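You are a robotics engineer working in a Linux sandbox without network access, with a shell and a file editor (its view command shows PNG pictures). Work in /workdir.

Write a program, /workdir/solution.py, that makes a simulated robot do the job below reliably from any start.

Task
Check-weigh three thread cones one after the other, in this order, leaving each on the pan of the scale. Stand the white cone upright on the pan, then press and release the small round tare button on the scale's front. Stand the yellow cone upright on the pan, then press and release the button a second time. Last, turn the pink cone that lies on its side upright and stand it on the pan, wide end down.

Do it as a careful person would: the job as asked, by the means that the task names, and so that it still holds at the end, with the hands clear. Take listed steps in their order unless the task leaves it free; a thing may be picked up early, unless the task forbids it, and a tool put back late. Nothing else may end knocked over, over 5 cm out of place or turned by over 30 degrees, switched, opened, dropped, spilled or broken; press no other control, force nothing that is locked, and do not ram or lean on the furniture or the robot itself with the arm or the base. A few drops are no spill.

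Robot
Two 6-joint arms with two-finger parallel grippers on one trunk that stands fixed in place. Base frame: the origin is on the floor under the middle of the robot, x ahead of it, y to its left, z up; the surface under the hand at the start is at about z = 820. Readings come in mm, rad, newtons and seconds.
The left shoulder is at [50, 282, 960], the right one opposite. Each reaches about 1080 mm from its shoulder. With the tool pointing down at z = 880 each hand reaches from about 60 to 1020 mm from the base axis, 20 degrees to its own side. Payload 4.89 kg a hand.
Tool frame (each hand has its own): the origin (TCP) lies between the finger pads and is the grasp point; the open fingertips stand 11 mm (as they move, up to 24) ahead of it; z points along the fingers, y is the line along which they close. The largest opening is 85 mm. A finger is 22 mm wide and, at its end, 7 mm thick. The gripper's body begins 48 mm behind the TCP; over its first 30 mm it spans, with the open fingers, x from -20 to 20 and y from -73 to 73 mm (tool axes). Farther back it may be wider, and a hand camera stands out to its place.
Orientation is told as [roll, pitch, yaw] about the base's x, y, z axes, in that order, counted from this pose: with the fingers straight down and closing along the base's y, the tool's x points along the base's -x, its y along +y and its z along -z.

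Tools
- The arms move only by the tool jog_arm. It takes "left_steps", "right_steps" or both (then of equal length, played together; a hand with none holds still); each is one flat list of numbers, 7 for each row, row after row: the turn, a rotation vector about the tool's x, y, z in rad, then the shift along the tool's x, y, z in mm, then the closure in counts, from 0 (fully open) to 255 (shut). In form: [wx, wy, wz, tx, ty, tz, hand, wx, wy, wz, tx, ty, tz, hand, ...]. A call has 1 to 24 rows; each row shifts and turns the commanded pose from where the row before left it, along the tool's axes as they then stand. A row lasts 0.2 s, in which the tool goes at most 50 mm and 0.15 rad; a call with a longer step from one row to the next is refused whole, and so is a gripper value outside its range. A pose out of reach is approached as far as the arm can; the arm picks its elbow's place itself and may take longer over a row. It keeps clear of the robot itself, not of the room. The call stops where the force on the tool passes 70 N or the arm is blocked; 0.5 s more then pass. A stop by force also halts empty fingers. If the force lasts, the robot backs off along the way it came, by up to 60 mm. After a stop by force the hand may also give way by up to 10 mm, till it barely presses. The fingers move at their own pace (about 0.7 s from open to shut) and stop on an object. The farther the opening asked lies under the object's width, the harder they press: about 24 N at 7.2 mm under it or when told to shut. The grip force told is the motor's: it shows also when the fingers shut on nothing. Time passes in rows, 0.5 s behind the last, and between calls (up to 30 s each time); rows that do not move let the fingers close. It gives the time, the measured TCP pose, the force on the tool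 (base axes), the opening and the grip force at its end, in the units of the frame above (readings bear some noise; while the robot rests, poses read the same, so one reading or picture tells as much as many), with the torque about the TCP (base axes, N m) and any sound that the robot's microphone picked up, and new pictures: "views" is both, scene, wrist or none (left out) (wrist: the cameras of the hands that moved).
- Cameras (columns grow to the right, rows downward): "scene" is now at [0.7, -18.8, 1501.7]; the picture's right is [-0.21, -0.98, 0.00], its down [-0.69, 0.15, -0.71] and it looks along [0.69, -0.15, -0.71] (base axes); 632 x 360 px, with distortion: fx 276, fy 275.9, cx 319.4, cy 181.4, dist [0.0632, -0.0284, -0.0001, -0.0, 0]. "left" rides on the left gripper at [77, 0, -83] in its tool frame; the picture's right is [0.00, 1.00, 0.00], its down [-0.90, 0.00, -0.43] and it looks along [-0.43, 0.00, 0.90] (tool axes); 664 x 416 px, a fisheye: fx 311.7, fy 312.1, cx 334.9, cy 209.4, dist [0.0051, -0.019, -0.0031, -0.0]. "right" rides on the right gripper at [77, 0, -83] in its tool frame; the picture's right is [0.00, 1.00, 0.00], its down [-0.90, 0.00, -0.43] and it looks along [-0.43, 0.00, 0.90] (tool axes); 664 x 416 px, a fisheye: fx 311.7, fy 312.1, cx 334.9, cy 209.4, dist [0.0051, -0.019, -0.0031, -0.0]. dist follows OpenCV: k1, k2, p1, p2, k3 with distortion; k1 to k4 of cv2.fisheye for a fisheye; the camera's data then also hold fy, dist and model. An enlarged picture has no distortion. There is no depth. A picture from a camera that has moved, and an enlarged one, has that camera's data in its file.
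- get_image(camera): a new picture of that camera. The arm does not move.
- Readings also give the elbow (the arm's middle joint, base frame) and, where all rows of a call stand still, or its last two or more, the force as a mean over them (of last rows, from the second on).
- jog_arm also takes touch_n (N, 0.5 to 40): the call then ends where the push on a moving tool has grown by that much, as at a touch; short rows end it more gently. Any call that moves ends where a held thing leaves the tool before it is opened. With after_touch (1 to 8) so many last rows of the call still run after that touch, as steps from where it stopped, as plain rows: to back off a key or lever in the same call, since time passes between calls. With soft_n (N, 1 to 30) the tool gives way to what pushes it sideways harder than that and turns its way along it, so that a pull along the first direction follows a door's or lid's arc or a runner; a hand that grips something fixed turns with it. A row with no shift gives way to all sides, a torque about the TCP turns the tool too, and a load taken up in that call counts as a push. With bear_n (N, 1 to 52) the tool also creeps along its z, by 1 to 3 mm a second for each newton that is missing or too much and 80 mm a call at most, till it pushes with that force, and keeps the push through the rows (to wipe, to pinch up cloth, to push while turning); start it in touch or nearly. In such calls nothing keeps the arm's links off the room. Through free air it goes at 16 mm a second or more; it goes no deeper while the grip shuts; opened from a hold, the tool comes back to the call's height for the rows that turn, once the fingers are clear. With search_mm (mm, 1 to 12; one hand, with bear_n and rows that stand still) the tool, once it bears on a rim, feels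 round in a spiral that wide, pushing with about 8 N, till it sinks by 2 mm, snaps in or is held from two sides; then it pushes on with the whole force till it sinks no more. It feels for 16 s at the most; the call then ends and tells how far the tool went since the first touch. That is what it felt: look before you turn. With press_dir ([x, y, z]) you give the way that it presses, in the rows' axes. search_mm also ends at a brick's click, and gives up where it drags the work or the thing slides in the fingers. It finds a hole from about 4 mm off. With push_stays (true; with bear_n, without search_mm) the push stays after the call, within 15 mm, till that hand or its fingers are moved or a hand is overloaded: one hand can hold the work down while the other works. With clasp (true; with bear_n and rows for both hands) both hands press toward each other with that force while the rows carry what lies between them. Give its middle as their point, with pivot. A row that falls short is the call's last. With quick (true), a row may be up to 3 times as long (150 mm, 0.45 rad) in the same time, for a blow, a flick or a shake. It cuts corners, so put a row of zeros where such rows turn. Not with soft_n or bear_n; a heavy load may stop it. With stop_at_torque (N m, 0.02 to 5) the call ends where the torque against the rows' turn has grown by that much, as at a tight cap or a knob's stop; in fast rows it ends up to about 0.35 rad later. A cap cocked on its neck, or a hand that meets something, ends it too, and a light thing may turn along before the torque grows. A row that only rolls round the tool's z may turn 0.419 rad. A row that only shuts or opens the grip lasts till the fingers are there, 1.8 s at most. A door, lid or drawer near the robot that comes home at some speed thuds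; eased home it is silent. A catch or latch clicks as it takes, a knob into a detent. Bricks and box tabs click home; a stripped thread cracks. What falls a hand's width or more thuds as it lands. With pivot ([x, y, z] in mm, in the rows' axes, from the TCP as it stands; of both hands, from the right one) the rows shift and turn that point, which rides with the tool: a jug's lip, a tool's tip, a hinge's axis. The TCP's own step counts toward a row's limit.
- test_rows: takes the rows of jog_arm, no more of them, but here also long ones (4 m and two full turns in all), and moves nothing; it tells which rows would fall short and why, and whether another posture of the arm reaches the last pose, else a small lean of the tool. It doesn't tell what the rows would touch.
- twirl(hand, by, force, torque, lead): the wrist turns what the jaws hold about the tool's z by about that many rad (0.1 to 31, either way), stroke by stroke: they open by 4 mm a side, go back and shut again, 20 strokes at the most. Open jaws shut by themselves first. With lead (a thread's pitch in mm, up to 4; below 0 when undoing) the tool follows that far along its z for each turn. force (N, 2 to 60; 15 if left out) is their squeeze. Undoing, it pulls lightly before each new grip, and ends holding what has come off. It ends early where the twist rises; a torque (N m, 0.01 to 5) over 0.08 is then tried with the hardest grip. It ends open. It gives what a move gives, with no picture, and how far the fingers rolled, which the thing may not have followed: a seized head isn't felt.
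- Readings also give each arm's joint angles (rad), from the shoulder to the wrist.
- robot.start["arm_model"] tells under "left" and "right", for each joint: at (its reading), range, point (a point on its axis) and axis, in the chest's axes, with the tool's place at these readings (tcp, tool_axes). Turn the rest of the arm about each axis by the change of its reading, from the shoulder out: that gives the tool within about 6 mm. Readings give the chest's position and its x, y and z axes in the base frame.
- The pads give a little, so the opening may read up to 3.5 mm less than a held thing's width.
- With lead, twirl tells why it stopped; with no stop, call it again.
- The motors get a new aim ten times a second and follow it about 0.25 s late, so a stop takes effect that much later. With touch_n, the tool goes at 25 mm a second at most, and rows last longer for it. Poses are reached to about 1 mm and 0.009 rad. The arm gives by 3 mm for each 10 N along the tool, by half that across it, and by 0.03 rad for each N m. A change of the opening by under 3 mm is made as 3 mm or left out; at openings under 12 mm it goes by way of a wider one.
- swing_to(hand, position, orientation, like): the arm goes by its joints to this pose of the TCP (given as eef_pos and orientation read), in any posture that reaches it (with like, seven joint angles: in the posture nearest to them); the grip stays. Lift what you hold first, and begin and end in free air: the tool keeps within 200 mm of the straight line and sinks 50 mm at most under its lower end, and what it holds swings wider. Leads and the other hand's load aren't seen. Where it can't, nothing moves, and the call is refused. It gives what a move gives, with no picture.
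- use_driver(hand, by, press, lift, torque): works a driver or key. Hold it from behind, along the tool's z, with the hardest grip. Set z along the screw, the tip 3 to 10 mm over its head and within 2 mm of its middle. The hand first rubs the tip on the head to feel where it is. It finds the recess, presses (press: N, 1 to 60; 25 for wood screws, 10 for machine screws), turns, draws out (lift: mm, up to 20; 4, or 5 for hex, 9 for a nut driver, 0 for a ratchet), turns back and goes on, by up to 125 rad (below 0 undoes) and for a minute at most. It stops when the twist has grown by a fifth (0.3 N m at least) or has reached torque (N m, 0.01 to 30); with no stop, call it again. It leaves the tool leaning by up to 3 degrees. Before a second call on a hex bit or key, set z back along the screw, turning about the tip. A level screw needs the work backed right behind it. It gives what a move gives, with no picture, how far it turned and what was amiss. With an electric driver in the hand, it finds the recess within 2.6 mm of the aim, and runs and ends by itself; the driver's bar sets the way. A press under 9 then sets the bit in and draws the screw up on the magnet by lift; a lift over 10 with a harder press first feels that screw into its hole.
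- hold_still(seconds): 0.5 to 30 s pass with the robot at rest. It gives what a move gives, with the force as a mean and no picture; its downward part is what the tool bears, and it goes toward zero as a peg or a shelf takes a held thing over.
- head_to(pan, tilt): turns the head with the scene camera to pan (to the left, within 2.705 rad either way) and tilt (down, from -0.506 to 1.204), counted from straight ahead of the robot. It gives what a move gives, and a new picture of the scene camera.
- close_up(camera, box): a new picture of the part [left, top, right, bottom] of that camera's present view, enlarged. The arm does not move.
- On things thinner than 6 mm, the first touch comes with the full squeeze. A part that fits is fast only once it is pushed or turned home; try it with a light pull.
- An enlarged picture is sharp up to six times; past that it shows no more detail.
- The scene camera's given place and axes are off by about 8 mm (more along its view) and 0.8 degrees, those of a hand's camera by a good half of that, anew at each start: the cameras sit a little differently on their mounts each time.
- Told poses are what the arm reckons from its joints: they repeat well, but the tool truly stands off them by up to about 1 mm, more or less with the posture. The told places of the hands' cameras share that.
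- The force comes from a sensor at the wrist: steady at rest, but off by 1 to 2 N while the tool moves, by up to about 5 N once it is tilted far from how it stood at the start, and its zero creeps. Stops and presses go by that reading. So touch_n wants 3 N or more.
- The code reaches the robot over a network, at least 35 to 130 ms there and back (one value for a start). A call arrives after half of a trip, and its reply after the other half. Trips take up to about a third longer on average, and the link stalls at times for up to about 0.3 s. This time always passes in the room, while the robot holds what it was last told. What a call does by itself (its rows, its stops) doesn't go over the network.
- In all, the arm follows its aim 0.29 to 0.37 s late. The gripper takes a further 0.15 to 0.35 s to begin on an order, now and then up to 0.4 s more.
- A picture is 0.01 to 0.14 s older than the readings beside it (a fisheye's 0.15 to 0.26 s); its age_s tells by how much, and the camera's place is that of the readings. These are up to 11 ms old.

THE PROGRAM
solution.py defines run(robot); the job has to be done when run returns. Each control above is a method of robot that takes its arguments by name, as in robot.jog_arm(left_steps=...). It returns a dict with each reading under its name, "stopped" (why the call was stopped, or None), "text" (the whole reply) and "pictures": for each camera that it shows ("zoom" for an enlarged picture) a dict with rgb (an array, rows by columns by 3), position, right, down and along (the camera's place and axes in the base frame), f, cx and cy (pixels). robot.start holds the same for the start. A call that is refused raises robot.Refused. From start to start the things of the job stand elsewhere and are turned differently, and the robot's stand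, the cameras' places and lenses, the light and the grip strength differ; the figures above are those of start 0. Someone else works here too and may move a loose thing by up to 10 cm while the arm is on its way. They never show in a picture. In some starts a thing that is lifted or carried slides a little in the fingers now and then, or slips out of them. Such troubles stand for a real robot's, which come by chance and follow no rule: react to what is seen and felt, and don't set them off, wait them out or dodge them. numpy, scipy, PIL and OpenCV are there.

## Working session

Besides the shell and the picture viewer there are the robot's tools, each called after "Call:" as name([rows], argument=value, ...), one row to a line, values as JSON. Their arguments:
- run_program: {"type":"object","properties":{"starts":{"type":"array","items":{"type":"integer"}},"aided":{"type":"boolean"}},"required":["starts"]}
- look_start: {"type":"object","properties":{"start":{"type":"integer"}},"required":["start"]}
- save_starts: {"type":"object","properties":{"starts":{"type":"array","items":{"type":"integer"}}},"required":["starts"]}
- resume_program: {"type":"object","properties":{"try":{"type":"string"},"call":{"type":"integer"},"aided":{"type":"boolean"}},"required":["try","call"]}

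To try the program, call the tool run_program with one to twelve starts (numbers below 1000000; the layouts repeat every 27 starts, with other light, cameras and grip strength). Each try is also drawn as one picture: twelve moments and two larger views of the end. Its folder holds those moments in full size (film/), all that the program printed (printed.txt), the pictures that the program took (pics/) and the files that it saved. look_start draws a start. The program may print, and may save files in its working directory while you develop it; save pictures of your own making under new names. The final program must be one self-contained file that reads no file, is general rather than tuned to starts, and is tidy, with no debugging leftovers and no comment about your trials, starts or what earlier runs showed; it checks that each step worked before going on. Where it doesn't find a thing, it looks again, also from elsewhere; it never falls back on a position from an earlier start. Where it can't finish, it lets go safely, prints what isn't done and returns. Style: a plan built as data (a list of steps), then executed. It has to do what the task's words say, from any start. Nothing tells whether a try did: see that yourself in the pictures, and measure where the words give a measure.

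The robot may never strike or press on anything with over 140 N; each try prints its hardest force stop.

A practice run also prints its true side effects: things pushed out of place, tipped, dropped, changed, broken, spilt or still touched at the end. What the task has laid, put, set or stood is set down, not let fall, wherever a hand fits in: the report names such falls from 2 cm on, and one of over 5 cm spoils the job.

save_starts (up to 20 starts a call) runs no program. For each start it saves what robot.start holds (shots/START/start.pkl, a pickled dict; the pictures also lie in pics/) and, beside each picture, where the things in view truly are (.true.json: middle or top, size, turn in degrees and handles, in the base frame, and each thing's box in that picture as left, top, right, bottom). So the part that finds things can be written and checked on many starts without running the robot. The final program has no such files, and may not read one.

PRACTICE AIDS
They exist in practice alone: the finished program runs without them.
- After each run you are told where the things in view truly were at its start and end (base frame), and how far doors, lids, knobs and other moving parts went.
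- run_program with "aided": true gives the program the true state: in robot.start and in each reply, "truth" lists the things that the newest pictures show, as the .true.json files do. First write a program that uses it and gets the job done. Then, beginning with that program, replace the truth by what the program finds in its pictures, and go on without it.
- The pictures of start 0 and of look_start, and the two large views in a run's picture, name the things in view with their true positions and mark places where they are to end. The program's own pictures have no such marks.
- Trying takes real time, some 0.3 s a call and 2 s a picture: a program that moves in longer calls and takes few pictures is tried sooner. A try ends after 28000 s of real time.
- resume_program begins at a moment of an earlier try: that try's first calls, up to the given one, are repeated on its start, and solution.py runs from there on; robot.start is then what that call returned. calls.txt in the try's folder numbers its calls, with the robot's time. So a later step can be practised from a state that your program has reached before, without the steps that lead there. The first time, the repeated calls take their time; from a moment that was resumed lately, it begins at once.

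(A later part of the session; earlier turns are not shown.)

```bash
cd /workdir; cat > summ.py <<'E'
import json,pickle,sys,glob,numpy as np
for s in sorted(int(p.split('/')[1]) for p in glob.glob('shots/*')):
    d=pickle.load(open(f'shots/{s}/start.pkl','rb'))
    th={}
    for c in ('scene','left','right'):
        for t in json.load(open(f'shots/{s}/pics/000_{c}.true.json'))['things']:
            th[(t['name'],tuple(t.get('centre',t.get('top'))))]=t
    print('---',s,'L',d['left_eef_pos'],'R',d['right_eef_pos'],'head',d['head pan, tilt'],'chest',d['chest position'], 'cam',d['pictures']['scene']['position'],d['pictures']['scene']['f'],d['pictures']['scene']['rgb'].shape, d['pictures']['left']['f'],d['pictures']['left']['rgb'].shape)
    for (n,c),t in th.items():
        if 'cone' in n or 'scale' in n or 'core' in n: print('   ',n,c,t.get('size'),t.get('yaw'),t.get('tilt'),t.get('axis',''))
E
python3 summ.py
```

```text
--- 0 L [565.1, 250.3, 1153.9] R [459.3, -118.4, 1225.3] head [-0.213, 0.784] chest [-0.1, 0.2, 960.1] cam [ 7.0000e-01 -1.8800e+01  1.5017e+03] 276.0 (360, 632, 3) 311.7 (416, 664, 3)
    thread cone (419.0, 137.0, 874.0) [48.0, 48.0, 108.0] 43.0 0 
    shop scale pan (860.0, 120.0, 925.0) [296.0, 220.0] -90.0 None 
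    shop scale tare button (696.0, 60.0, 884.0) None None None [0.51, 0.0, -0.86]
    thread cone (383.0, -3.0, 874.0) [48.0, 48.0, 108.0] 41.0 0 
    thread cone (387.0, -219.0, 840.0) [48.0, 48.0, 108.0] 180.0 94 
    spent cardboard core (560.0, 250.0, 874.0) [33.0, 33.0, 108.0] 180.0 0 
    shop scale (840.0, 120.0, 1030.0) [320.0, 360.0, 420.0] -90.0 0 
    thread cone (560.0, -370.0, 874.0) [48.0, 48.0, 108.0] 180.0 0 
--- 1 L [514.4, 222.2, 1144.7] R [519.9, -208.8, 1185.2] head [0.227, 0.895] chest [0.2, -0.1, 959.9] cam [  -5.8   18.6 1492.2] 251.0 (360, 632, 3) 311.7 (416, 664, 3)
    thread cone (360.0, 136.0, 874.0) [48.0, 48.0, 108.0] 122.0 0 
    shop scale pan (810.0, 120.0, 925.0) [296.0, 220.0] -90.0 None 
    shop scale tare button (646.0, 60.0, 884.0) None None None [0.51, 0.0, -0.86]
    thread cone (368.0, -6.0, 874.0) [48.0, 48.0, 108.0] 52.0 0 
    thread cone (337.0, -219.0, 840.0) [48.0, 48.0, 108.0] 180.0 94 
    spent cardboard core (510.0, 250.0, 874.0) [33.0, 33.0, 108.0] 180.0 0 
    thread cone (510.0, -370.0, 874.0) [48.0, 48.0, 108.0] 180.0 0 
    thread cone (670.0, -270.0, 874.0) [48.0, 48.0, 108.0] 70.0 0 
    thread cone (590.0, -360.0, 874.0) [48.0, 48.0, 108.0] -130.0 0 
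    thread cone (670.0, -350.0, 874.0) [48.0, 48.0, 108.0] -80.0 0 
    thread cone (740.0, -255.0, 874.0) [48.0, 48.0, 108.0] 170.0 0 
    shop scale (790.0, 120.0, 1030.0) [320.0, 360.0, 420.0] -90.0 0 
--- 2 L [428.2, 203.9, 1237.9] R [465.3, -93.8, 1173.1] head [0.119, 0.866] chest [0.0, -0.1, 959.9] cam [  -2.4    9.9 1494.6] 236.9 (360, 632, 3) 311.7 (416, 664, 3)
    thread cone (405.0, 189.0, 874.0) [48.0, 48.0, 108.0] -6.0 0 
    shop scale pan (860.0, 170.0, 925.0) [296.0, 220.0] -90.0 None 
    shop scale tare button (696.0, 110.0, 884.0) None None None [0.51, 0.0, -0.86]
    thread cone (400.0, 30.0, 874.0) [48.0, 48.0, 108.0] 180.0 0 
    thread cone (387.0, -169.0, 840.0) [48.0, 48.0, 108.0] 180.0 94 
    thread cone (560.0, -320.0, 874.0) [48.0, 48.0, 108.0] -180.0 0 
    spent cardboard core (560.0, 300.0, 874.0) [33.0, 33.0, 108.0] 180.0 0 
    thread cone (640.0, -310.0, 874.0) [48.0, 48.0, 108.0] -130.0 0 
    thread cone (720.0, -220.0, 874.0) [48.0, 48.0, 108.0] 70.0 0 
    thread cone (720.0, -300.0, 874.0) [48.0, 48.0, 108.0] -80.0 0 
--- 3 L [481.8, 286.7, 1201.0] R [564.4, -253.0, 1144.9] head [-0.297, 0.799] chest [-0.0, 0.0, 960.1] cam [  -1.8  -25.7 1500.4] 268.4 (360, 632, 3) 311.7 (416, 664, 3)
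    thread cone (405.0, 103.0, 874.0) [48.0, 48.0, 108.0] 136.0 0 
    shop scale pan (860.0, 120.0, 925.0) [296.0, 220.0] -90.0 None 
    shop scale tare button (696.0, 60.0, 884.0) None None None [0.51, 0.0, -0.86]
    thread cone (419.0, -33.0, 874.0) [48.0, 48.0, 108.0] -117.0 0 
    thread cone (387.0, -219.0, 840.0) [48.0, 48.0, 108.0] 180.0 94 
    thread cone (560.0, -370.0, 874.0) [48.0, 48.0, 108.0] 180.0 0 
    thread cone (640.0, -360.0, 874.0) [48.0, 48.0, 108.0] -130.0 0 
    thread cone (720.0, -270.0, 874.0) [48.0, 48.0, 108.0] 70.0 0 
    thread cone (720.0, -350.0, 874.0) [48.0, 48.0, 108.0] -80.0 0 
    spent cardboard core (560.0, 250.0, 874.0) [33.0, 33.0, 108.0] 180.0 0 
    thread cone (584.0, -460.0, 877.0) [48.0, 48.0, 108.0] -142.0 0 
    thread cone (635.0, -459.0, 877.0) [48.0, 48.0, 108.0] -179.0 0 
    thread cone (790.0, -255.0, 874.0) [48.0, 48.0, 108.0] 170.0 0 
--- 4 L [480.4, 288.8, 1205.2] R [518.4, -213.2, 1198.6] head [-0.239, 0.824] chest [-0.1, 0.1, 960.0] cam [  -1.8  -20.5 1498.3] 268.5 (360, 632, 3) 311.7 (416, 664, 3)
    thread cone (425.0, 108.0, 874.0) [48.0, 48.0, 108.0] -19.0 0 
    shop scale pan (860.0, 120.0, 925.0) [296.0, 220.0] -90.0 None 
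    shop scale tare button (696.0, 60.0, 884.0) None None None [0.51, 0.0, -0.86]
    thread cone (400.0, -20.0, 874.0) [48.0, 48.0, 108.0] 180.0 0 
    thread cone (387.0, -219.0, 840.0) [48.0, 48.0, 108.0] 180.0 94 
    spent cardboard core (560.0, 250.0, 874.0) [33.0, 33.0, 108.0] 180.0 0 
    thread cone (560.0, -370.0, 874.0) [48.0, 48.0, 108.0] 180.0 0 
    thread cone (640.0, -360.0, 874.0) [48.0, 48.0, 108.0] -130.0 0 
    thread cone (720.0, -270.0, 874.0) [48.0, 48.0, 108.0] 70.0 0 
    thread cone (720.0, -350.0, 874.0) [48.0, 48.0, 108.0] -80.0 0 
    thread cone (584.0, -460.0, 877.0) [48.0, 48.0, 108.0] -142.0 0 
    thread cone (635.0, -459.0, 877.0) [48.0, 48.0, 108.0] -179.0 0 
--- 5 L [490.6, 271.5, 1197.7] R [534.4, -169.3, 1169.9] head [-0.192, 0.981] chest [-0.0, -0.1, 960.1] cam [ -10.8  -14.6 1485.4] 240.2 (360, 632, 3) 311.7 (416, 664, 3)
    thread cone (384.0, 153.0, 874.0) [48.0, 48.0, 108.0] -33.0 0 
    shop scale pan (810.0, 170.0, 925.0) [296.0, 220.0] -90.0 None 
    shop scale tare button (646.0, 110.0, 884.0) None None None [0.51, 0.0, -0.86]
    thread cone (350.0, 30.0, 874.0) [48.0, 48.0, 108.0] 180.0 0 
    thread cone (337.0, -169.0, 840.0) [48.0, 48.0, 108.0] 180.0 94 
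    spent cardboard core (510.0, 300.0, 874.0) [33.0, 33.0, 108.0] 180.0 0 
    thread cone (670.0, -220.0, 874.0) [48.0, 48.0, 108.0] 70.0 0 
    thread cone (590.0, -310.0, 874.0) [48.0, 48.0, 108.0] -130.0 0 
    thread cone (510.0, -320.0, 874.0) [48.0, 48.0, 108.0] 180.0 0 
    thread cone (670.0, -300.0, 874.0) [48.0, 48.0, 108.0] -80.0 0 
    thread cone (740.0, -205.0, 874.0) [48.0, 48.0, 108.0] 170.0 0 
    thread cone (534.0, -410.0, 877.0) [48.0, 48.0, 108.0] -142.0 0 
    thread cone (585.0, -409.0, 877.0) [48.0, 48.0, 108.0] -179.0 0 
--- 6 L [487.3, 362.0, 1190.6] R [540.3, -150.5, 1159.9] head [0.016, 0.756] chest [0.1, 0.1, 960.1] cam [4.2000e+00 1.3000e+00 1.5043e+03] 248.5 (360, 632, 3) 311.7 (416, 664, 3)
    thread cone (364.0, 186.0, 874.0) [48.0, 48.0, 108.0] 146.0 0 
    shop scale pan (810.0, 170.0, 925.0) [296.0, 220.0] -90.0 None 
    shop scale tare button (646.0, 110.0, 884.0) None None None [0.51, 0.0, -0.86]
    thread cone (347.0, 38.0, 874.0) [48.0, 48.0, 108.0] -19.0 0 
    thread cone (337.0, -169.0, 840.0) [48.0, 48.0, 108.0] 180.0 94 
    thread cone (670.0, -220.0, 874.0) [48.0, 48.0, 108.0] 70.0 0 
    spent cardboard core (510.0, 300.0, 874.0) [33.0, 33.0, 108.0] 180.0 0 
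    thread cone (590.0, -310.0, 874.0) [48.0, 48.0, 108.0] -130.0 0 
    thread cone (510.0, -320.0, 874.0) [48.0, 48.0, 108.0] 180.0 0 
    thread cone (670.0, -300.0, 874.0) [48.0, 48.0, 108.0] -80.0 0 
    thread cone (740.0, -205.0, 874.0) [48.0, 48.0, 108.0] 170.0 0 
    thread cone (745.0, -290.0, 874.0) [48.0, 48.0, 108.0] 120.0 0 
    thread cone (534.0, -410.0, 877.0) [48.0, 48.0, 108.0] -142.0 0 
--- 7 L [521.9, 205.3, 1177.0] R [455.9, -128.8, 1193.9] head [-0.258, 0.869] chest [0.1, -0.2, 960.0] cam [  -4.8  -21.4 1494.3] 256.6 (360, 632, 3) 311.7 (416, 664, 3)
    thread cone (420.0, 120.0, 874.0) [48.0, 48.0, 108.0] 180.0 0 
    shop scale pan (860.0, 120.0, 925.0) [296.0, 220.0] -90.0 None 
    shop scale tare button (696.0, 60.0, 884.0) None None None [0.51, 0.0, -0.86]
    thread cone (390.0, -29.0, 874.0) [48.0, 48.0, 108.0] -51.0 0 
    thread cone (387.0, -219.0, 840.0) [48.0, 48.0, 108.0] 180.0 94 
    spent cardboard core (560.0, 250.0, 874.0) [33.0, 33.0, 108.0] 180.0 0 
    thread cone (560.0, -370.0, 874.0) [48.0, 48.0, 108.0] -180.0 0 
    thread cone (640.0, -360.0, 874.0) [48.0, 48.0, 108.0] -130.0 0 
    shop scale (840.0, 120.0, 1030.0) [320.0, 360.0, 420.0] -90.0 0 
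    thread cone (720.0, -270.0, 874.0) [48.0, 48.0, 108.0] 70.0 0 
--- 8 L [515.5, 219.9, 1197.6] R [520.1, -207.9, 1167.8] head [0.166, 0.892] chest [-0.0, -0.0, 960.0] cam [  -4.6   13.6 1492.4] 256.2 (360, 632, 3) 311.7 (416, 664, 3)
    thread cone (370.0, 120.0, 874.0) [48.0, 48.0, 108.0] 180.0 0 
    shop scale pan (810.0, 120.0, 925.0) [296.0, 220.0] -90.0 None 
    shop scale tare button (646.0, 60.0, 884.0) None None None [0.51, 0.0, -0.86]
    thread cone (340.0, -17.0, 874.0) [48.0, 48.0, 108.0] -22.0 0 
    thread cone (337.0, -219.0, 840.0) [48.0, 48.0, 108.0] 180.0 94 
    spent cardboard core (510.0, 250.0, 874.0) [33.0, 33.0, 108.0] 180.0 0 
    thread cone (670.0, -270.0, 874.0) [48.0, 48.0, 108.0] 70.0 0 
    thread cone (510.0, -370.0, 874.0) [48.0, 48.0, 108.0] 180.0 0 
    thread cone (590.0, -360.0, 874.0) [48.0, 48.0, 108.0] -130.0 0 
    thread cone (670.0, -350.0, 874.0) [48.0, 48.0, 108.0] -80.0 0 
    thread cone (740.0, -255.0, 874.0) [48.0, 48.0, 108.0] 170.0 0 
    thread cone (534.0, -460.0, 877.0) [48.0, 48.0, 108.0] -142.0 0 
    thread cone (585.0, -459.0, 877.0) [48.0, 48.0, 108.0] -179.0 0 
--- 9 L [493.7, 264.3, 1228.9] R [372.2, -109.1, 1248.2] head [-0.213, 0.883] chest [0.0, 0.2, 960.1] cam [  -4.8  -17.6 1493.2] 257.7 (360, 632, 3) 311.7 (416, 664, 3)
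    thread cone (402.0, 109.0, 874.0) [48.0, 48.0, 108.0] 61.0 0 
    shop scale pan (860.0, 120.0, 925.0) [296.0, 220.0] -90.0 None 
    shop scale tare button (696.0, 60.0, 884.0) None None None [0.51, 0.0, -0.86]
    thread cone (400.0, -20.0, 874.0) [48.0, 48.0, 108.0] 180.0 0 
    thread cone (387.0, -219.0, 840.0) [48.0, 48.0, 108.0] 180.0 94 
    spent cardboard core (560.0, 250.0, 874.0) [33.0, 33.0, 108.0] 180.0 0 
--- 10 L [507.8, 237.3, 1207.8] R [456.4, -128.8, 1204.3] head [0.028, 0.826] chest [0.1, -0.1, 959.9] cam [5.0000e-01 2.4000e+00 1.4981e+03] 252.2 (360, 632, 3) 311.7 (416, 664, 3)
    thread cone (364.0, 109.0, 874.0) [48.0, 48.0, 108.0] -79.0 0 
    shop scale pan (810.0, 120.0, 925.0) [296.0, 220.0] -90.0 None 
    shop scale tare button (646.0, 60.0, 884.0) None None None [0.51, 0.0, -0.86]
    thread cone (345.0, -12.0, 874.0) [48.0, 48.0, 108.0] -7.0 0 
    thread cone (337.0, -219.0, 840.0) [48.0, 48.0, 108.0] 180.0 94 
    spent cardboard core (510.0, 250.0, 874.0) [33.0, 33.0, 108.0] 180.0 0 
    thread cone (510.0, -370.0, 874.0) [48.0, 48.0, 108.0] -180.0 0 
    thread cone (670.0, -270.0, 874.0) [48.0, 48.0, 108.0] 70.0 0 
    thread cone (590.0, -360.0, 874.0) [48.0, 48.0, 108.0] -130.0 0 
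    shop scale (790.0, 120.0, 1030.0) [320.0, 360.0, 420.0] -90.0 0 
--- 11 L [480.0, 289.7, 1162.3] R [515.1, -219.6, 1201.0] head [-0.037, 0.791] chest [0.0, 0.0, 960.0] cam [   2.4   -3.2 1501.2] 231.2 (360, 632, 3) 311.7 (416, 664, 3)
    thread cone (372.0, 129.0, 874.0) [48.0, 48.0, 108.0] -52.0 0 
    shop scale pan (810.0, 120.0, 925.0) [296.0, 220.0] -90.0 None 
    shop scale tare button (646.0, 60.0, 884.0) None None None [0.51, 0.0, -0.86]
    thread cone (350.0, -20.0, 874.0) [48.0, 48.0, 108.0] 180.0 0 
    thread cone (337.0, -219.0, 840.0) [48.0, 48.0, 108.0] 180.0 94 
    spent cardboard core (510.0, 250.0, 874.0) [33.0, 33.0, 108.0] 180.0 0 
    thread cone (510.0, -370.0, 874.0) [48.0, 48.0, 108.0] 180.0 0 
    thread cone (590.0, -360.0, 874.0) [48.0, 48.0, 108.0] -130.0 0 
    thread cone (670.0, -270.0, 874.0) [48.0, 48.0, 108.0] 70.0 0 
    thread cone (670.0, -350.0, 874.0) [48.0, 48.0, 108.0] -80.0 0 
    thread cone (740.0, -255.0, 874.0) [48.0, 48.0, 108.0] 170.0 0 
    thread cone (534.0, -460.0, 877.0) [48.0, 48.0, 108.0] -142.0 0 
    thread cone (585.0, -459.0, 877.0) [48.0, 48.0, 108.0] -179.0 0 
--- 12 L [530.0, 335.0, 1200.3] R [549.3, -111.2, 1140.2] head [-0.278, 0.873] chest [0.0, 0.2, 960.1] cam [  -5.5  -22.9 1494. ] 258.1 (360, 632, 3) 311.7 (416, 664, 3)
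    thread cone (357.0, 183.0, 874.0) [48.0, 48.0, 108.0] -149.0 0 
    shop scale pan (810.0, 170.0, 925.0) [296.0, 220.0] -90.0 None 
    shop scale tare button (646.0, 110.0, 884.0) None None None [0.51, 0.0, -0.86]
    thread cone (350.0, 30.0, 874.0) [48.0, 48.0, 108.0] 180.0 0 
    thread cone (337.0, -169.0, 840.0) [48.0, 48.0, 108.0] 180.0 94 
    thread cone (670.0, -220.0, 874.0) [48.0, 48.0, 108.0] 70.0 0 
    spent cardboard core (510.0, 300.0, 874.0) [33.0, 33.0, 108.0] 180.0 0 
    thread cone (590.0, -310.0, 874.0) [48.0, 48.0, 108.0] -130.0 0 
    thread cone (510.0, -320.0, 874.0) [48.0, 48.0, 108.0] -180.0 0 
    thread cone (740.0, -205.0, 874.0) [48.0, 48.0, 108.0] 170.0 0 
    thread cone (670.0, -300.0, 874.0) [48.0, 48.0, 108.0] -80.0 0 
--- 13 L [488.2, 275.2, 1203.8] R [521.9, -204.3, 1150.4] head [-0.326, 0.764] chest [0.2, 0.1, 960.1] cam [-1.0000e+00 -2.8800e+01  1.5035e+03] 262.1 (360, 632, 3) 311.7 (416, 664, 3)
    thread cone (382.0, 103.0, 874.0) [48.0, 48.0, 108.0] -166.0 0 
    shop scale pan (810.0, 120.0, 925.0) [296.0, 220.0] -90.0 None 
    shop scale tare button (646.0, 60.0, 884.0) None None None [0.51, 0.0, -0.86]
    thread cone (350.0, -20.0, 874.0) [48.0, 48.0, 108.0] 180.0 0 
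    thread cone (337.0, -219.0, 840.0) [48.0, 48.0, 108.0] 180.0 94 
    thread cone (670.0, -270.0, 874.0) [48.0, 48.0, 108.0] 70.0 0 
    thread cone (510.0, -370.0, 874.0) [48.0, 48.0, 108.0] 180.0 0 
    thread cone (590.0, -360.0, 874.0) [48.0, 48.0, 108.0] -130.0 0 
    spent cardboard core (510.0, 250.0, 874.0) [33.0, 33.0, 108.0] 180.0 0 
    thread cone (670.0, -350.0, 874.0) [48.0, 48.0, 108.0] -80.0 0 
    thread cone (740.0, -255.0, 874.0) [48.0, 48.0, 108.0] 170.0 0 
    thread cone (534.0, -460.0, 877.0) [48.0, 48.0, 108.0] -142.0 0 
    thread cone (585.0, -459.0, 877.0) [48.0, 48.0, 108.0] -179.0 0 
--- 14 L [545.8, 375.4, 1149.6] R [460.7, -114.4, 1171.0] head [0.031, 0.796] chest [-0.1, 0.1, 959.9] cam [   2.1    2.7 1500.7] 266.4 (360, 632, 3) 311.7 (416, 664, 3)
    thread cone (353.0, 159.0, 874.0) [48.0, 48.0, 108.0] 4.0 0 
    shop scale pan (810.0, 170.0, 925.0) [296.0, 220.0] -90.0 None 
    shop scale tare button (646.0, 110.0, 884.0) None None None [0.51, 0.0, -0.86]
    thread cone (364.0, 18.0, 874.0) [48.0, 48.0, 108.0] 164.0 0 
    thread cone (337.0, -169.0, 840.0) [48.0, 48.0, 108.0] 180.0 94 
    spent cardboard core (510.0, 300.0, 874.0) [33.0, 33.0, 108.0] 180.0 0 
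    thread cone (510.0, -320.0, 874.0) [48.0, 48.0, 108.0] -180.0 0 
    thread cone (670.0, -220.0, 874.0) [48.0, 48.0, 108.0] 70.0 0 
    thread cone (590.0, -310.0, 874.0) [48.0, 48.0, 108.0] -130.0 0 
    thread cone (670.0, -300.0, 874.0) [48.0, 48.0, 108.0] -80.0 0 
--- 15 L [540.6, 303.4, 1166.9] R [454.5, -136.3, 1212.3] head [0.19, 0.951] chest [0.0, -0.1, 960.0] cam [  -8.8   14.8 1487.7] 239.6 (360, 632, 3) 311.7 (416, 664, 3)
    thread cone (409.0, 131.0, 874.0) [48.0, 48.0, 108.0] 4.0 0 
    shop scale pan (860.0, 120.0, 925.0) [296.0, 220.0] -90.0 None 
    shop scale tare button (696.0, 60.0, 884.0) None None None [0.51, 0.0, -0.86]
    thread cone (400.0, -20.0, 874.0) [48.0, 48.0, 108.0] 180.0 0 
    thread cone (387.0, -219.0, 840.0) [48.0, 48.0, 108.0] 180.0 94 
    spent cardboard core (560.0, 250.0, 874.0) [33.0, 33.0, 108.0] 180.0 0 
    thread cone (560.0, -370.0, 874.0) [48.0, 48.0, 108.0] -180.0 0 
--- 16 L [561.0, 221.9, 1138.8] R [455.7, -130.5, 1218.5] head [-0.047, 0.956] chest [0.2, -0.1, 960.2] cam [  -7.8   -3.7 1487.3] 239.6 (360, 632, 3) 311.7 (416, 664, 3)
    thread cone (370.0, 106.0, 874.0) [48.0, 48.0, 108.0] 156.0 0 
    shop scale pan (810.0, 120.0, 925.0) [296.0, 220.0] -90.0 None 
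    shop scale tare button (646.0, 60.0, 884.0) None None None [0.51, 0.0, -0.86]
    thread cone (340.0, -16.0, 874.0) [48.0, 48.0, 108.0] 45.0 0 
    thread cone (337.0, -219.0, 840.0) [48.0, 48.0, 108.0] 180.0 94 
    spent cardboard core (510.0, 250.0, 874.0) [33.0, 33.0, 108.0] 180.0 0 
    shop scale (790.0, 120.0, 1030.0) [320.0, 360.0, 420.0] -90.0 0 
    thread cone (510.0, -370.0, 874.0) [48.0, 48.0, 108.0] 180.0 0 
    thread cone (670.0, -270.0, 874.0) [48.0, 48.0, 108.0] 70.0 0 
    thread cone (590.0, -360.0, 874.0) [48.0, 48.0, 108.0] -130.0 0 
--- 17 L [516.6, 218.5, 1184.5] R [518.0, -214.8, 1207.6] head [-0.093, 0.843] chest [-0.2, 0.0, 960.2] cam [-9.0000e-01 -8.0000e+00  1.4966e+03] 265.5 (360, 632, 3) 311.7 (416, 664, 3)
    thread cone (356.0, 119.0, 874.0) [48.0, 48.0, 108.0] -117.0 0 
    shop scale pan (810.0, 120.0, 925.0) [296.0, 220.0] -90.0 None 
    shop scale tare button (646.0, 60.0, 884.0) None None None [0.51, 0.0, -0.86]
    thread cone (363.0, -22.0, 874.0) [48.0, 48.0, 108.0] -72.0 0 
    thread cone (337.0, -219.0, 840.0) [48.0, 48.0, 108.0] 180.0 94 
    spent cardboard core (510.0, 250.0, 874.0) [33.0, 33.0, 108.0] 180.0 0 
    thread cone (510.0, -370.0, 874.0) [48.0, 48.0, 108.0] 180.0 0 
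    thread cone (670.0, -270.0, 874.0) [48.0, 48.0, 108.0] 70.0 0 
    thread cone (590.0, -360.0, 874.0) [48.0, 48.0, 108.0] -130.0 0 
    thread cone (670.0, -350.0, 874.0) [48.0, 48.0, 108.0] -80.0 0 
    thread cone (740.0, -255.0, 874.0) [48.0, 48.0, 108.0] 170.0 0 
    shop scale (790.0, 120.0, 1030.0) [320.0, 360.0, 420.0] -90.0 0 
    thread cone (534.0, -460.0, 877.0) [48.0, 48.0, 108.0] -142.0 0 
--- 18 L [584.5, 349.4, 1157.3] R [536.1, -164.0, 1140.5] head [-0.03, 0.731] chest [0.0, -0.1, 960.0] cam [   5.5   -2.7 1506.5] 232.9 (360, 632, 3) 311.7 (416, 664, 3)
    thread cone (405.0, 106.0, 874.0) [48.0, 48.0, 108.0] -159.0 0 
    shop scale pan (860.0, 120.0, 925.0) [296.0, 220.0] -90.0 None 
    shop scale tare button (696.0, 60.0, 884.0) None None None [0.51, 0.0, -0.86]
    thread cone (417.0, -29.0, 874.0) [48.0, 48.0, 108.0] 88.0 0 
    thread cone (387.0, -219.0, 840.0) [48.0, 48.0, 108.0] 180.0 94 
    spent cardboard core (560.0, 250.0, 874.0) [33.0, 33.0, 108.0] 180.0 0 
    thread cone (560.0, -370.0, 874.0) [48.0, 48.0, 108.0] -180.0 0 
    thread cone (720.0, -270.0, 874.0) [48.0, 48.0, 108.0] 70.0 0 
    thread cone (640.0, -360.0, 874.0) [48.0, 48.0, 108.0] -130.0 0 
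    thread cone (720.0, -350.0, 874.0) [48.0, 48.0, 108.0] -80.0 0 
--- 19 L [568.7, 251.9, 1174.8] R [529.8, -184.3, 1163.7] head [-0.269, 0.764] chest [-0.0, 0.2, 960.0] cam [ 6.0000e-01 -2.3800e+01  1.5035e+03] 248.8 (360, 632, 3) 311.7 (416, 664, 3)
    thread cone (420.0, 120.0, 874.0) [48.0, 48.0, 108.0] 180.0 0 
    shop scale pan (860.0, 120.0, 925.0) [296.0, 220.0] -90.0 None 
    shop scale tare button (696.0, 60.0, 884.0) None None None [0.51, 0.0, -0.86]
    thread cone (406.0, -3.0, 874.0) [48.0, 48.0, 108.0] 48.0 0 
    thread cone (387.0, -219.0, 840.0) [48.0, 48.0, 108.0] 180.0 94 
    spent cardboard core (560.0, 250.0, 874.0) [33.0, 33.0, 108.0] 180.0 0 
    thread cone (560.0, -370.0, 874.0) [48.0, 48.0, 108.0] -180.0 0 
    thread cone (640.0, -360.0, 874.0) [48.0, 48.0, 108.0] -130.0 0 
    thread cone (720.0, -270.0, 874.0) [48.0, 48.0, 108.0] 70.0 0 
    thread cone (720.0, -350.0, 874.0) [48.0, 48.0, 108.0] -80.0 0 
--- 20 L [471.9, 302.6, 1149.3] R [460.6, -112.6, 1215.0] head [-0.206, 0.902] chest [-0.1, 0.1, 960.1] cam [  -5.9  -16.7 1491.6] 279.2 (360, 632, 3) 311.7 (416, 664, 3)
    thread cone (377.0, 158.0, 874.0) [48.0, 48.0, 108.0] -158.0 0 
    shop scale pan (810.0, 170.0, 925.0) [296.0, 220.0] -90.0 None 
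    shop scale tare button (646.0, 110.0, 884.0) None None None [0.51, 0.0, -0.86]
    thread cone (346.0, 12.0, 874.0) [48.0, 48.0, 108.0] 44.0 0 
    thread cone (337.0, -169.0, 840.0) [48.0, 48.0, 108.0] 180.0 94 
    spent cardboard core (510.0, 300.0, 874.0) [33.0, 33.0, 108.0] 180.0 0 
    thread cone (510.0, -320.0, 874.0) [48.0, 48.0, 108.0] 180.0 0 
    thread cone (670.0, -220.0, 874.0) [48.0, 48.0, 108.0] 70.0 0 
    thread cone (590.0, -310.0, 874.0) [48.0, 48.0, 108.0] -130.0 0 
    shop scale (790.0, 170.0, 1030.0) [320.0, 360.0, 420.0] -90.0 0 
--- 21 L [442.0, 172.3, 1231.6] R [524.7, -197.2, 1193.9] head [0.099, 0.86] chest [0.0, 0.0, 960.1] cam [  -2.     8.4 1495.1] 283.1 (360, 632, 3) 311.7 (416, 664, 3)
    thread cone (435.0, 130.0, 874.0) [48.0, 48.0, 108.0] -54.0 0 
    shop scale pan (860.0, 120.0, 925.0) [296.0, 220.0] -90.0 None 
    shop scale tare button (696.0, 60.0, 884.0) None None None [0.51, 0.0, -0.86]
    thread cone (400.0, -20.0, 874.0) [48.0, 48.0, 108.0] 180.0 0 
    thread cone (387.0, -219.0, 840.0) [48.0, 48.0, 108.0] 180.0 94 
    thread cone (560.0, -370.0, 874.0) [48.0, 48.0, 108.0] 180.0 0 
    thread cone (640.0, -360.0, 874.0) [48.0, 48.0, 108.0] -130.0 0 
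    thread cone (720.0, -270.0, 874.0) [48.0, 48.0, 108.0] 70.0 0 
    spent cardboard core (560.0, 250.0, 874.0) [33.0, 33.0, 108.0] 180.0 0 
    thread cone (720.0, -350.0, 874.0) [48.0, 48.0, 108.0] -80.0 0 
    thread cone (584.0, -460.0, 877.0) [48.0, 48.0, 108.0] -142.0 0 
    thread cone (790.0, -255.0, 874.0) [48.0, 48.0, 108.0] 170.0 0 
--- 22 L [467.5, 309.4, 1240.1] R [544.8, -131.4, 1148.7] head [-0.009, 0.857] chest [0.0, 0.1, 959.9] cam [-1.2000e+00 -7.0000e-01  1.4955e+03] 248.3 (360, 632, 3) 311.7 (416, 664, 3)
    thread cone (411.0, 154.0, 874.0) [48.0, 48.0, 108.0] -148.0 0 
    shop scale pan (860.0, 170.0, 925.0) [296.0, 220.0] -90.0 None 
    shop scale tare button (696.0, 110.0, 884.0) None None None [0.51, 0.0, -0.86]
    thread cone (399.0, 48.0, 874.0) [48.0, 48.0, 108.0] 42.0 0 
    thread cone (387.0, -169.0, 840.0) [48.0, 48.0, 108.0] 180.0 94 
    thread cone (560.0, -320.0, 874.0) [48.0, 48.0, 108.0] -180.0 0 
    thread cone (720.0, -220.0, 874.0) [48.0, 48.0, 108.0] 70.0 0 
    thread cone (640.0, -310.0, 874.0) [48.0, 48.0, 108.0] -130.0 0 
    thread cone (720.0, -300.0, 874.0) [48.0, 48.0, 108.0] -80.0 0 
    thread cone (790.0, -205.0, 874.0) [48.0, 48.0, 108.0] 170.0 0 
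    spent cardboard core (560.0, 300.0, 874.0) [33.0, 33.0, 108.0] 180.0 0 
--- 23 L [426.5, 207.7, 1243.4] R [505.9, -242.0, 1215.6] head [0.082, 0.815] chest [0.1, -0.1, 960.0] cam [8.000e-01 7.100e+00 1.499e+03] 285.4 (360, 632, 3) 311.7 (416, 664, 3)
    thread cone (437.0, 117.0, 874.0) [48.0, 48.0, 108.0] -104.0 0 
    shop scale pan (860.0, 120.0, 925.0) [296.0, 220.0] -90.0 None 
    shop scale tare button (696.0, 60.0, 884.0) None None None [0.51, 0.0, -0.86]
    thread cone (400.0, -20.0, 874.0) [48.0, 48.0, 108.0] 180.0 0 
    thread cone (387.0, -219.0, 840.0) [48.0, 48.0, 108.0] 180.0 94 
    thread cone (560.0, -370.0, 874.0) [48.0, 48.0, 108.0] 180.0 0 
    thread cone (640.0, -360.0, 874.0) [48.0, 48.0, 108.0] -130.0 0 
    spent cardboard core (560.0, 250.0, 874.0) [33.0, 33.0, 108.0] 180.0 0 
    thread cone (720.0, -270.0, 874.0) [48.0, 48.0, 108.0] 70.0 0 
    thread cone (584.0, -460.0, 877.0) [48.0, 48.0, 108.0] -142.0 0 
    thread cone (720.0, -350.0, 874.0) [48.0, 48.0, 108.0] -80.0 0 
    thread cone (635.0, -459.0, 877.0) [48.0, 48.0, 108.0] -179.0 0 
--- 24 L [516.6, 218.2, 1145.7] R [518.6, -213.0, 1217.9] head [-0.037, 0.792] chest [0.2, 0.0, 959.9] cam [   2.3   -3.2 1501.1] 233.6 (360, 632, 3) 311.7 (416, 664, 3)
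    thread cone (432.0, 103.0, 874.0) [48.0, 48.0, 108.0] -86.0 0 
    shop scale pan (860.0, 120.0, 925.0) [296.0, 220.0] -90.0 None 
    shop scale tare button (696.0, 60.0, 884.0) None None None [0.51, 0.0, -0.86]
    thread cone (403.0, -2.0, 874.0) [48.0, 48.0, 108.0] 97.0 0 
    thread cone (387.0, -219.0, 840.0) [48.0, 48.0, 108.0] 180.0 94 
    spent cardboard core (560.0, 250.0, 874.0) [33.0, 33.0, 108.0] 180.0 0 
    thread cone (560.0, -370.0, 874.0) [48.0, 48.0, 108.0] 180.0 0 
    thread cone (640.0, -360.0, 874.0) [48.0, 48.0, 108.0] -130.0 0 
    thread cone (720.0, -270.0, 874.0) [48.0, 48.0, 108.0] 70.0 0 
    thread cone (720.0, -350.0, 874.0) [48.0, 48.0, 108.0] -80.0 0 
    shop scale (840.0, 120.0, 1030.0) [320.0, 360.0, 420.0] -90.0 0 
--- 25 L [515.7, 219.5, 1186.4] R [532.3, -177.2, 1167.8] head [0.29, 0.925] chest [0.0, -0.1, 960.0] cam [  -8.9   23.  1489.8] 236.4 (360, 632, 3) 311.7 (416, 664, 3)
    thread cone (370.0, 120.0, 874.0) [48.0, 48.0, 108.0] 180.0 0 
    shop scale pan (810.0, 120.0, 925.0) [296.0, 220.0] -90.0 None 
    shop scale tare button (646.0, 60.0, 884.0) None None None [0.51, 0.0, -0.86]
    thread cone (353.0, -37.0, 874.0) [48.0, 48.0, 108.0] 124.0 0 
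    thread cone (337.0, -219.0, 840.0) [48.0, 48.0, 108.0] 180.0 94 
    spent cardboard core (510.0, 250.0, 874.0) [33.0, 33.0, 108.0] 180.0 0 
    thread cone (670.0, -270.0, 874.0) [48.0, 48.0, 108.0] 70.0 0 
    thread cone (590.0, -360.0, 874.0) [48.0, 48.0, 108.0] -130.0 0 
    thread cone (510.0, -370.0, 874.0) [48.0, 48.0, 108.0] 180.0 0 
    thread cone (670.0, -350.0, 874.0) [48.0, 48.0, 108.0] -80.0 0 
    thread cone (740.0, -255.0, 874.0) [48.0, 48.0, 108.0] 170.0 0 
--- 26 L [489.8, 271.9, 1176.8] R [533.7, -171.7, 1172.5] head [-0.093, 0.913] chest [0.1, 0.0, 960.0] cam [  -5.2   -7.5 1490.8] 249.2 (360, 632, 3) 311.7 (416, 664, 3)
    thread cone (370.0, 170.0, 874.0) [48.0, 48.0, 108.0] 180.0 0 
    shop scale pan (810.0, 170.0, 925.0) [296.0, 220.0] -90.0 None 
    shop scale tare button (646.0, 110.0, 884.0) None None None [0.51, 0.0, -0.86]
    thread cone (369.0, 27.0, 874.0) [48.0, 48.0, 108.0] -164.0 0 
    thread cone (337.0, -169.0, 840.0) [48.0, 48.0, 108.0] 180.0 94 
    spent cardboard core (510.0, 300.0, 874.0) [33.0, 33.0, 108.0] 180.0 0 
    thread cone (670.0, -220.0, 874.0) [48.0, 48.0, 108.0] 70.0 0 
    thread cone (590.0, -310.0, 874.0) [48.0, 48.0, 108.0] -130.0 0 
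    thread cone (510.0, -320.0, 874.0) [48.0, 48.0, 108.0] 180.0 0 
    thread cone (670.0, -300.0, 874.0) [48.0, 48.0, 108.0] -80.0 0 
    thread cone (740.0, -205.0, 874.0) [48.0, 48.0, 108.0] 170.0 0 
    thread cone (534.0, -410.0, 877.0) [48.0, 48.0, 108.0] -142.0 0 
    thread cone (585.0, -409.0, 877.0) [48.0, 48.0, 108.0] -179.0 0 
```

```bash
cd /workdir; mkdir -p tmp; cat > mont.py <<'E'
import sys,cv2,numpy as np
def mont(files,out,cols=3,scale=1.0):
    ims=[cv2.imread(f) if isinstance(f,str) else f for f in files]
    h=max(i.shape[0] for i in ims); w=max(i.shape[1] for i in ims)
    ims=[cv2.copyMakeBorder(i,0,h-i.shape[0],0,w-i.shape[1],cv2.BORDER_CONSTANT) for i in ims]
    while len(ims)%cols: ims.append(np.zeros_like(ims[0]))
    m=np.vstack([np.hstack(ims[i:i+cols]) for i in range(0,len(ims),cols)])
    if scale!=1: m=cv2.resize(m,None,fx=scale,fy=scale,interpolation=cv2.INTER_AREA if scale<1 else cv2.INTER_CUBIC)
    cv2.imwrite(out,m)
if __name__=='__main__':
    mont(sys.argv[4:],sys.argv[1],int(sys.argv[2]),float(sys.argv[3]))
E
python3 mont.py tmp/a.png 3 1 $(for i in 0 1 2 3 4 5 6 7 8 9 10 11; do echo shots/$i/pics/000_scene.png; done)
python3 mont.py tmp/b.png 3 1 $(for i in 0 1 2 3 4 5 6 7 8 ; do echo shots/$i/pics/000_left.png; done)
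```

```text
(no output)
```

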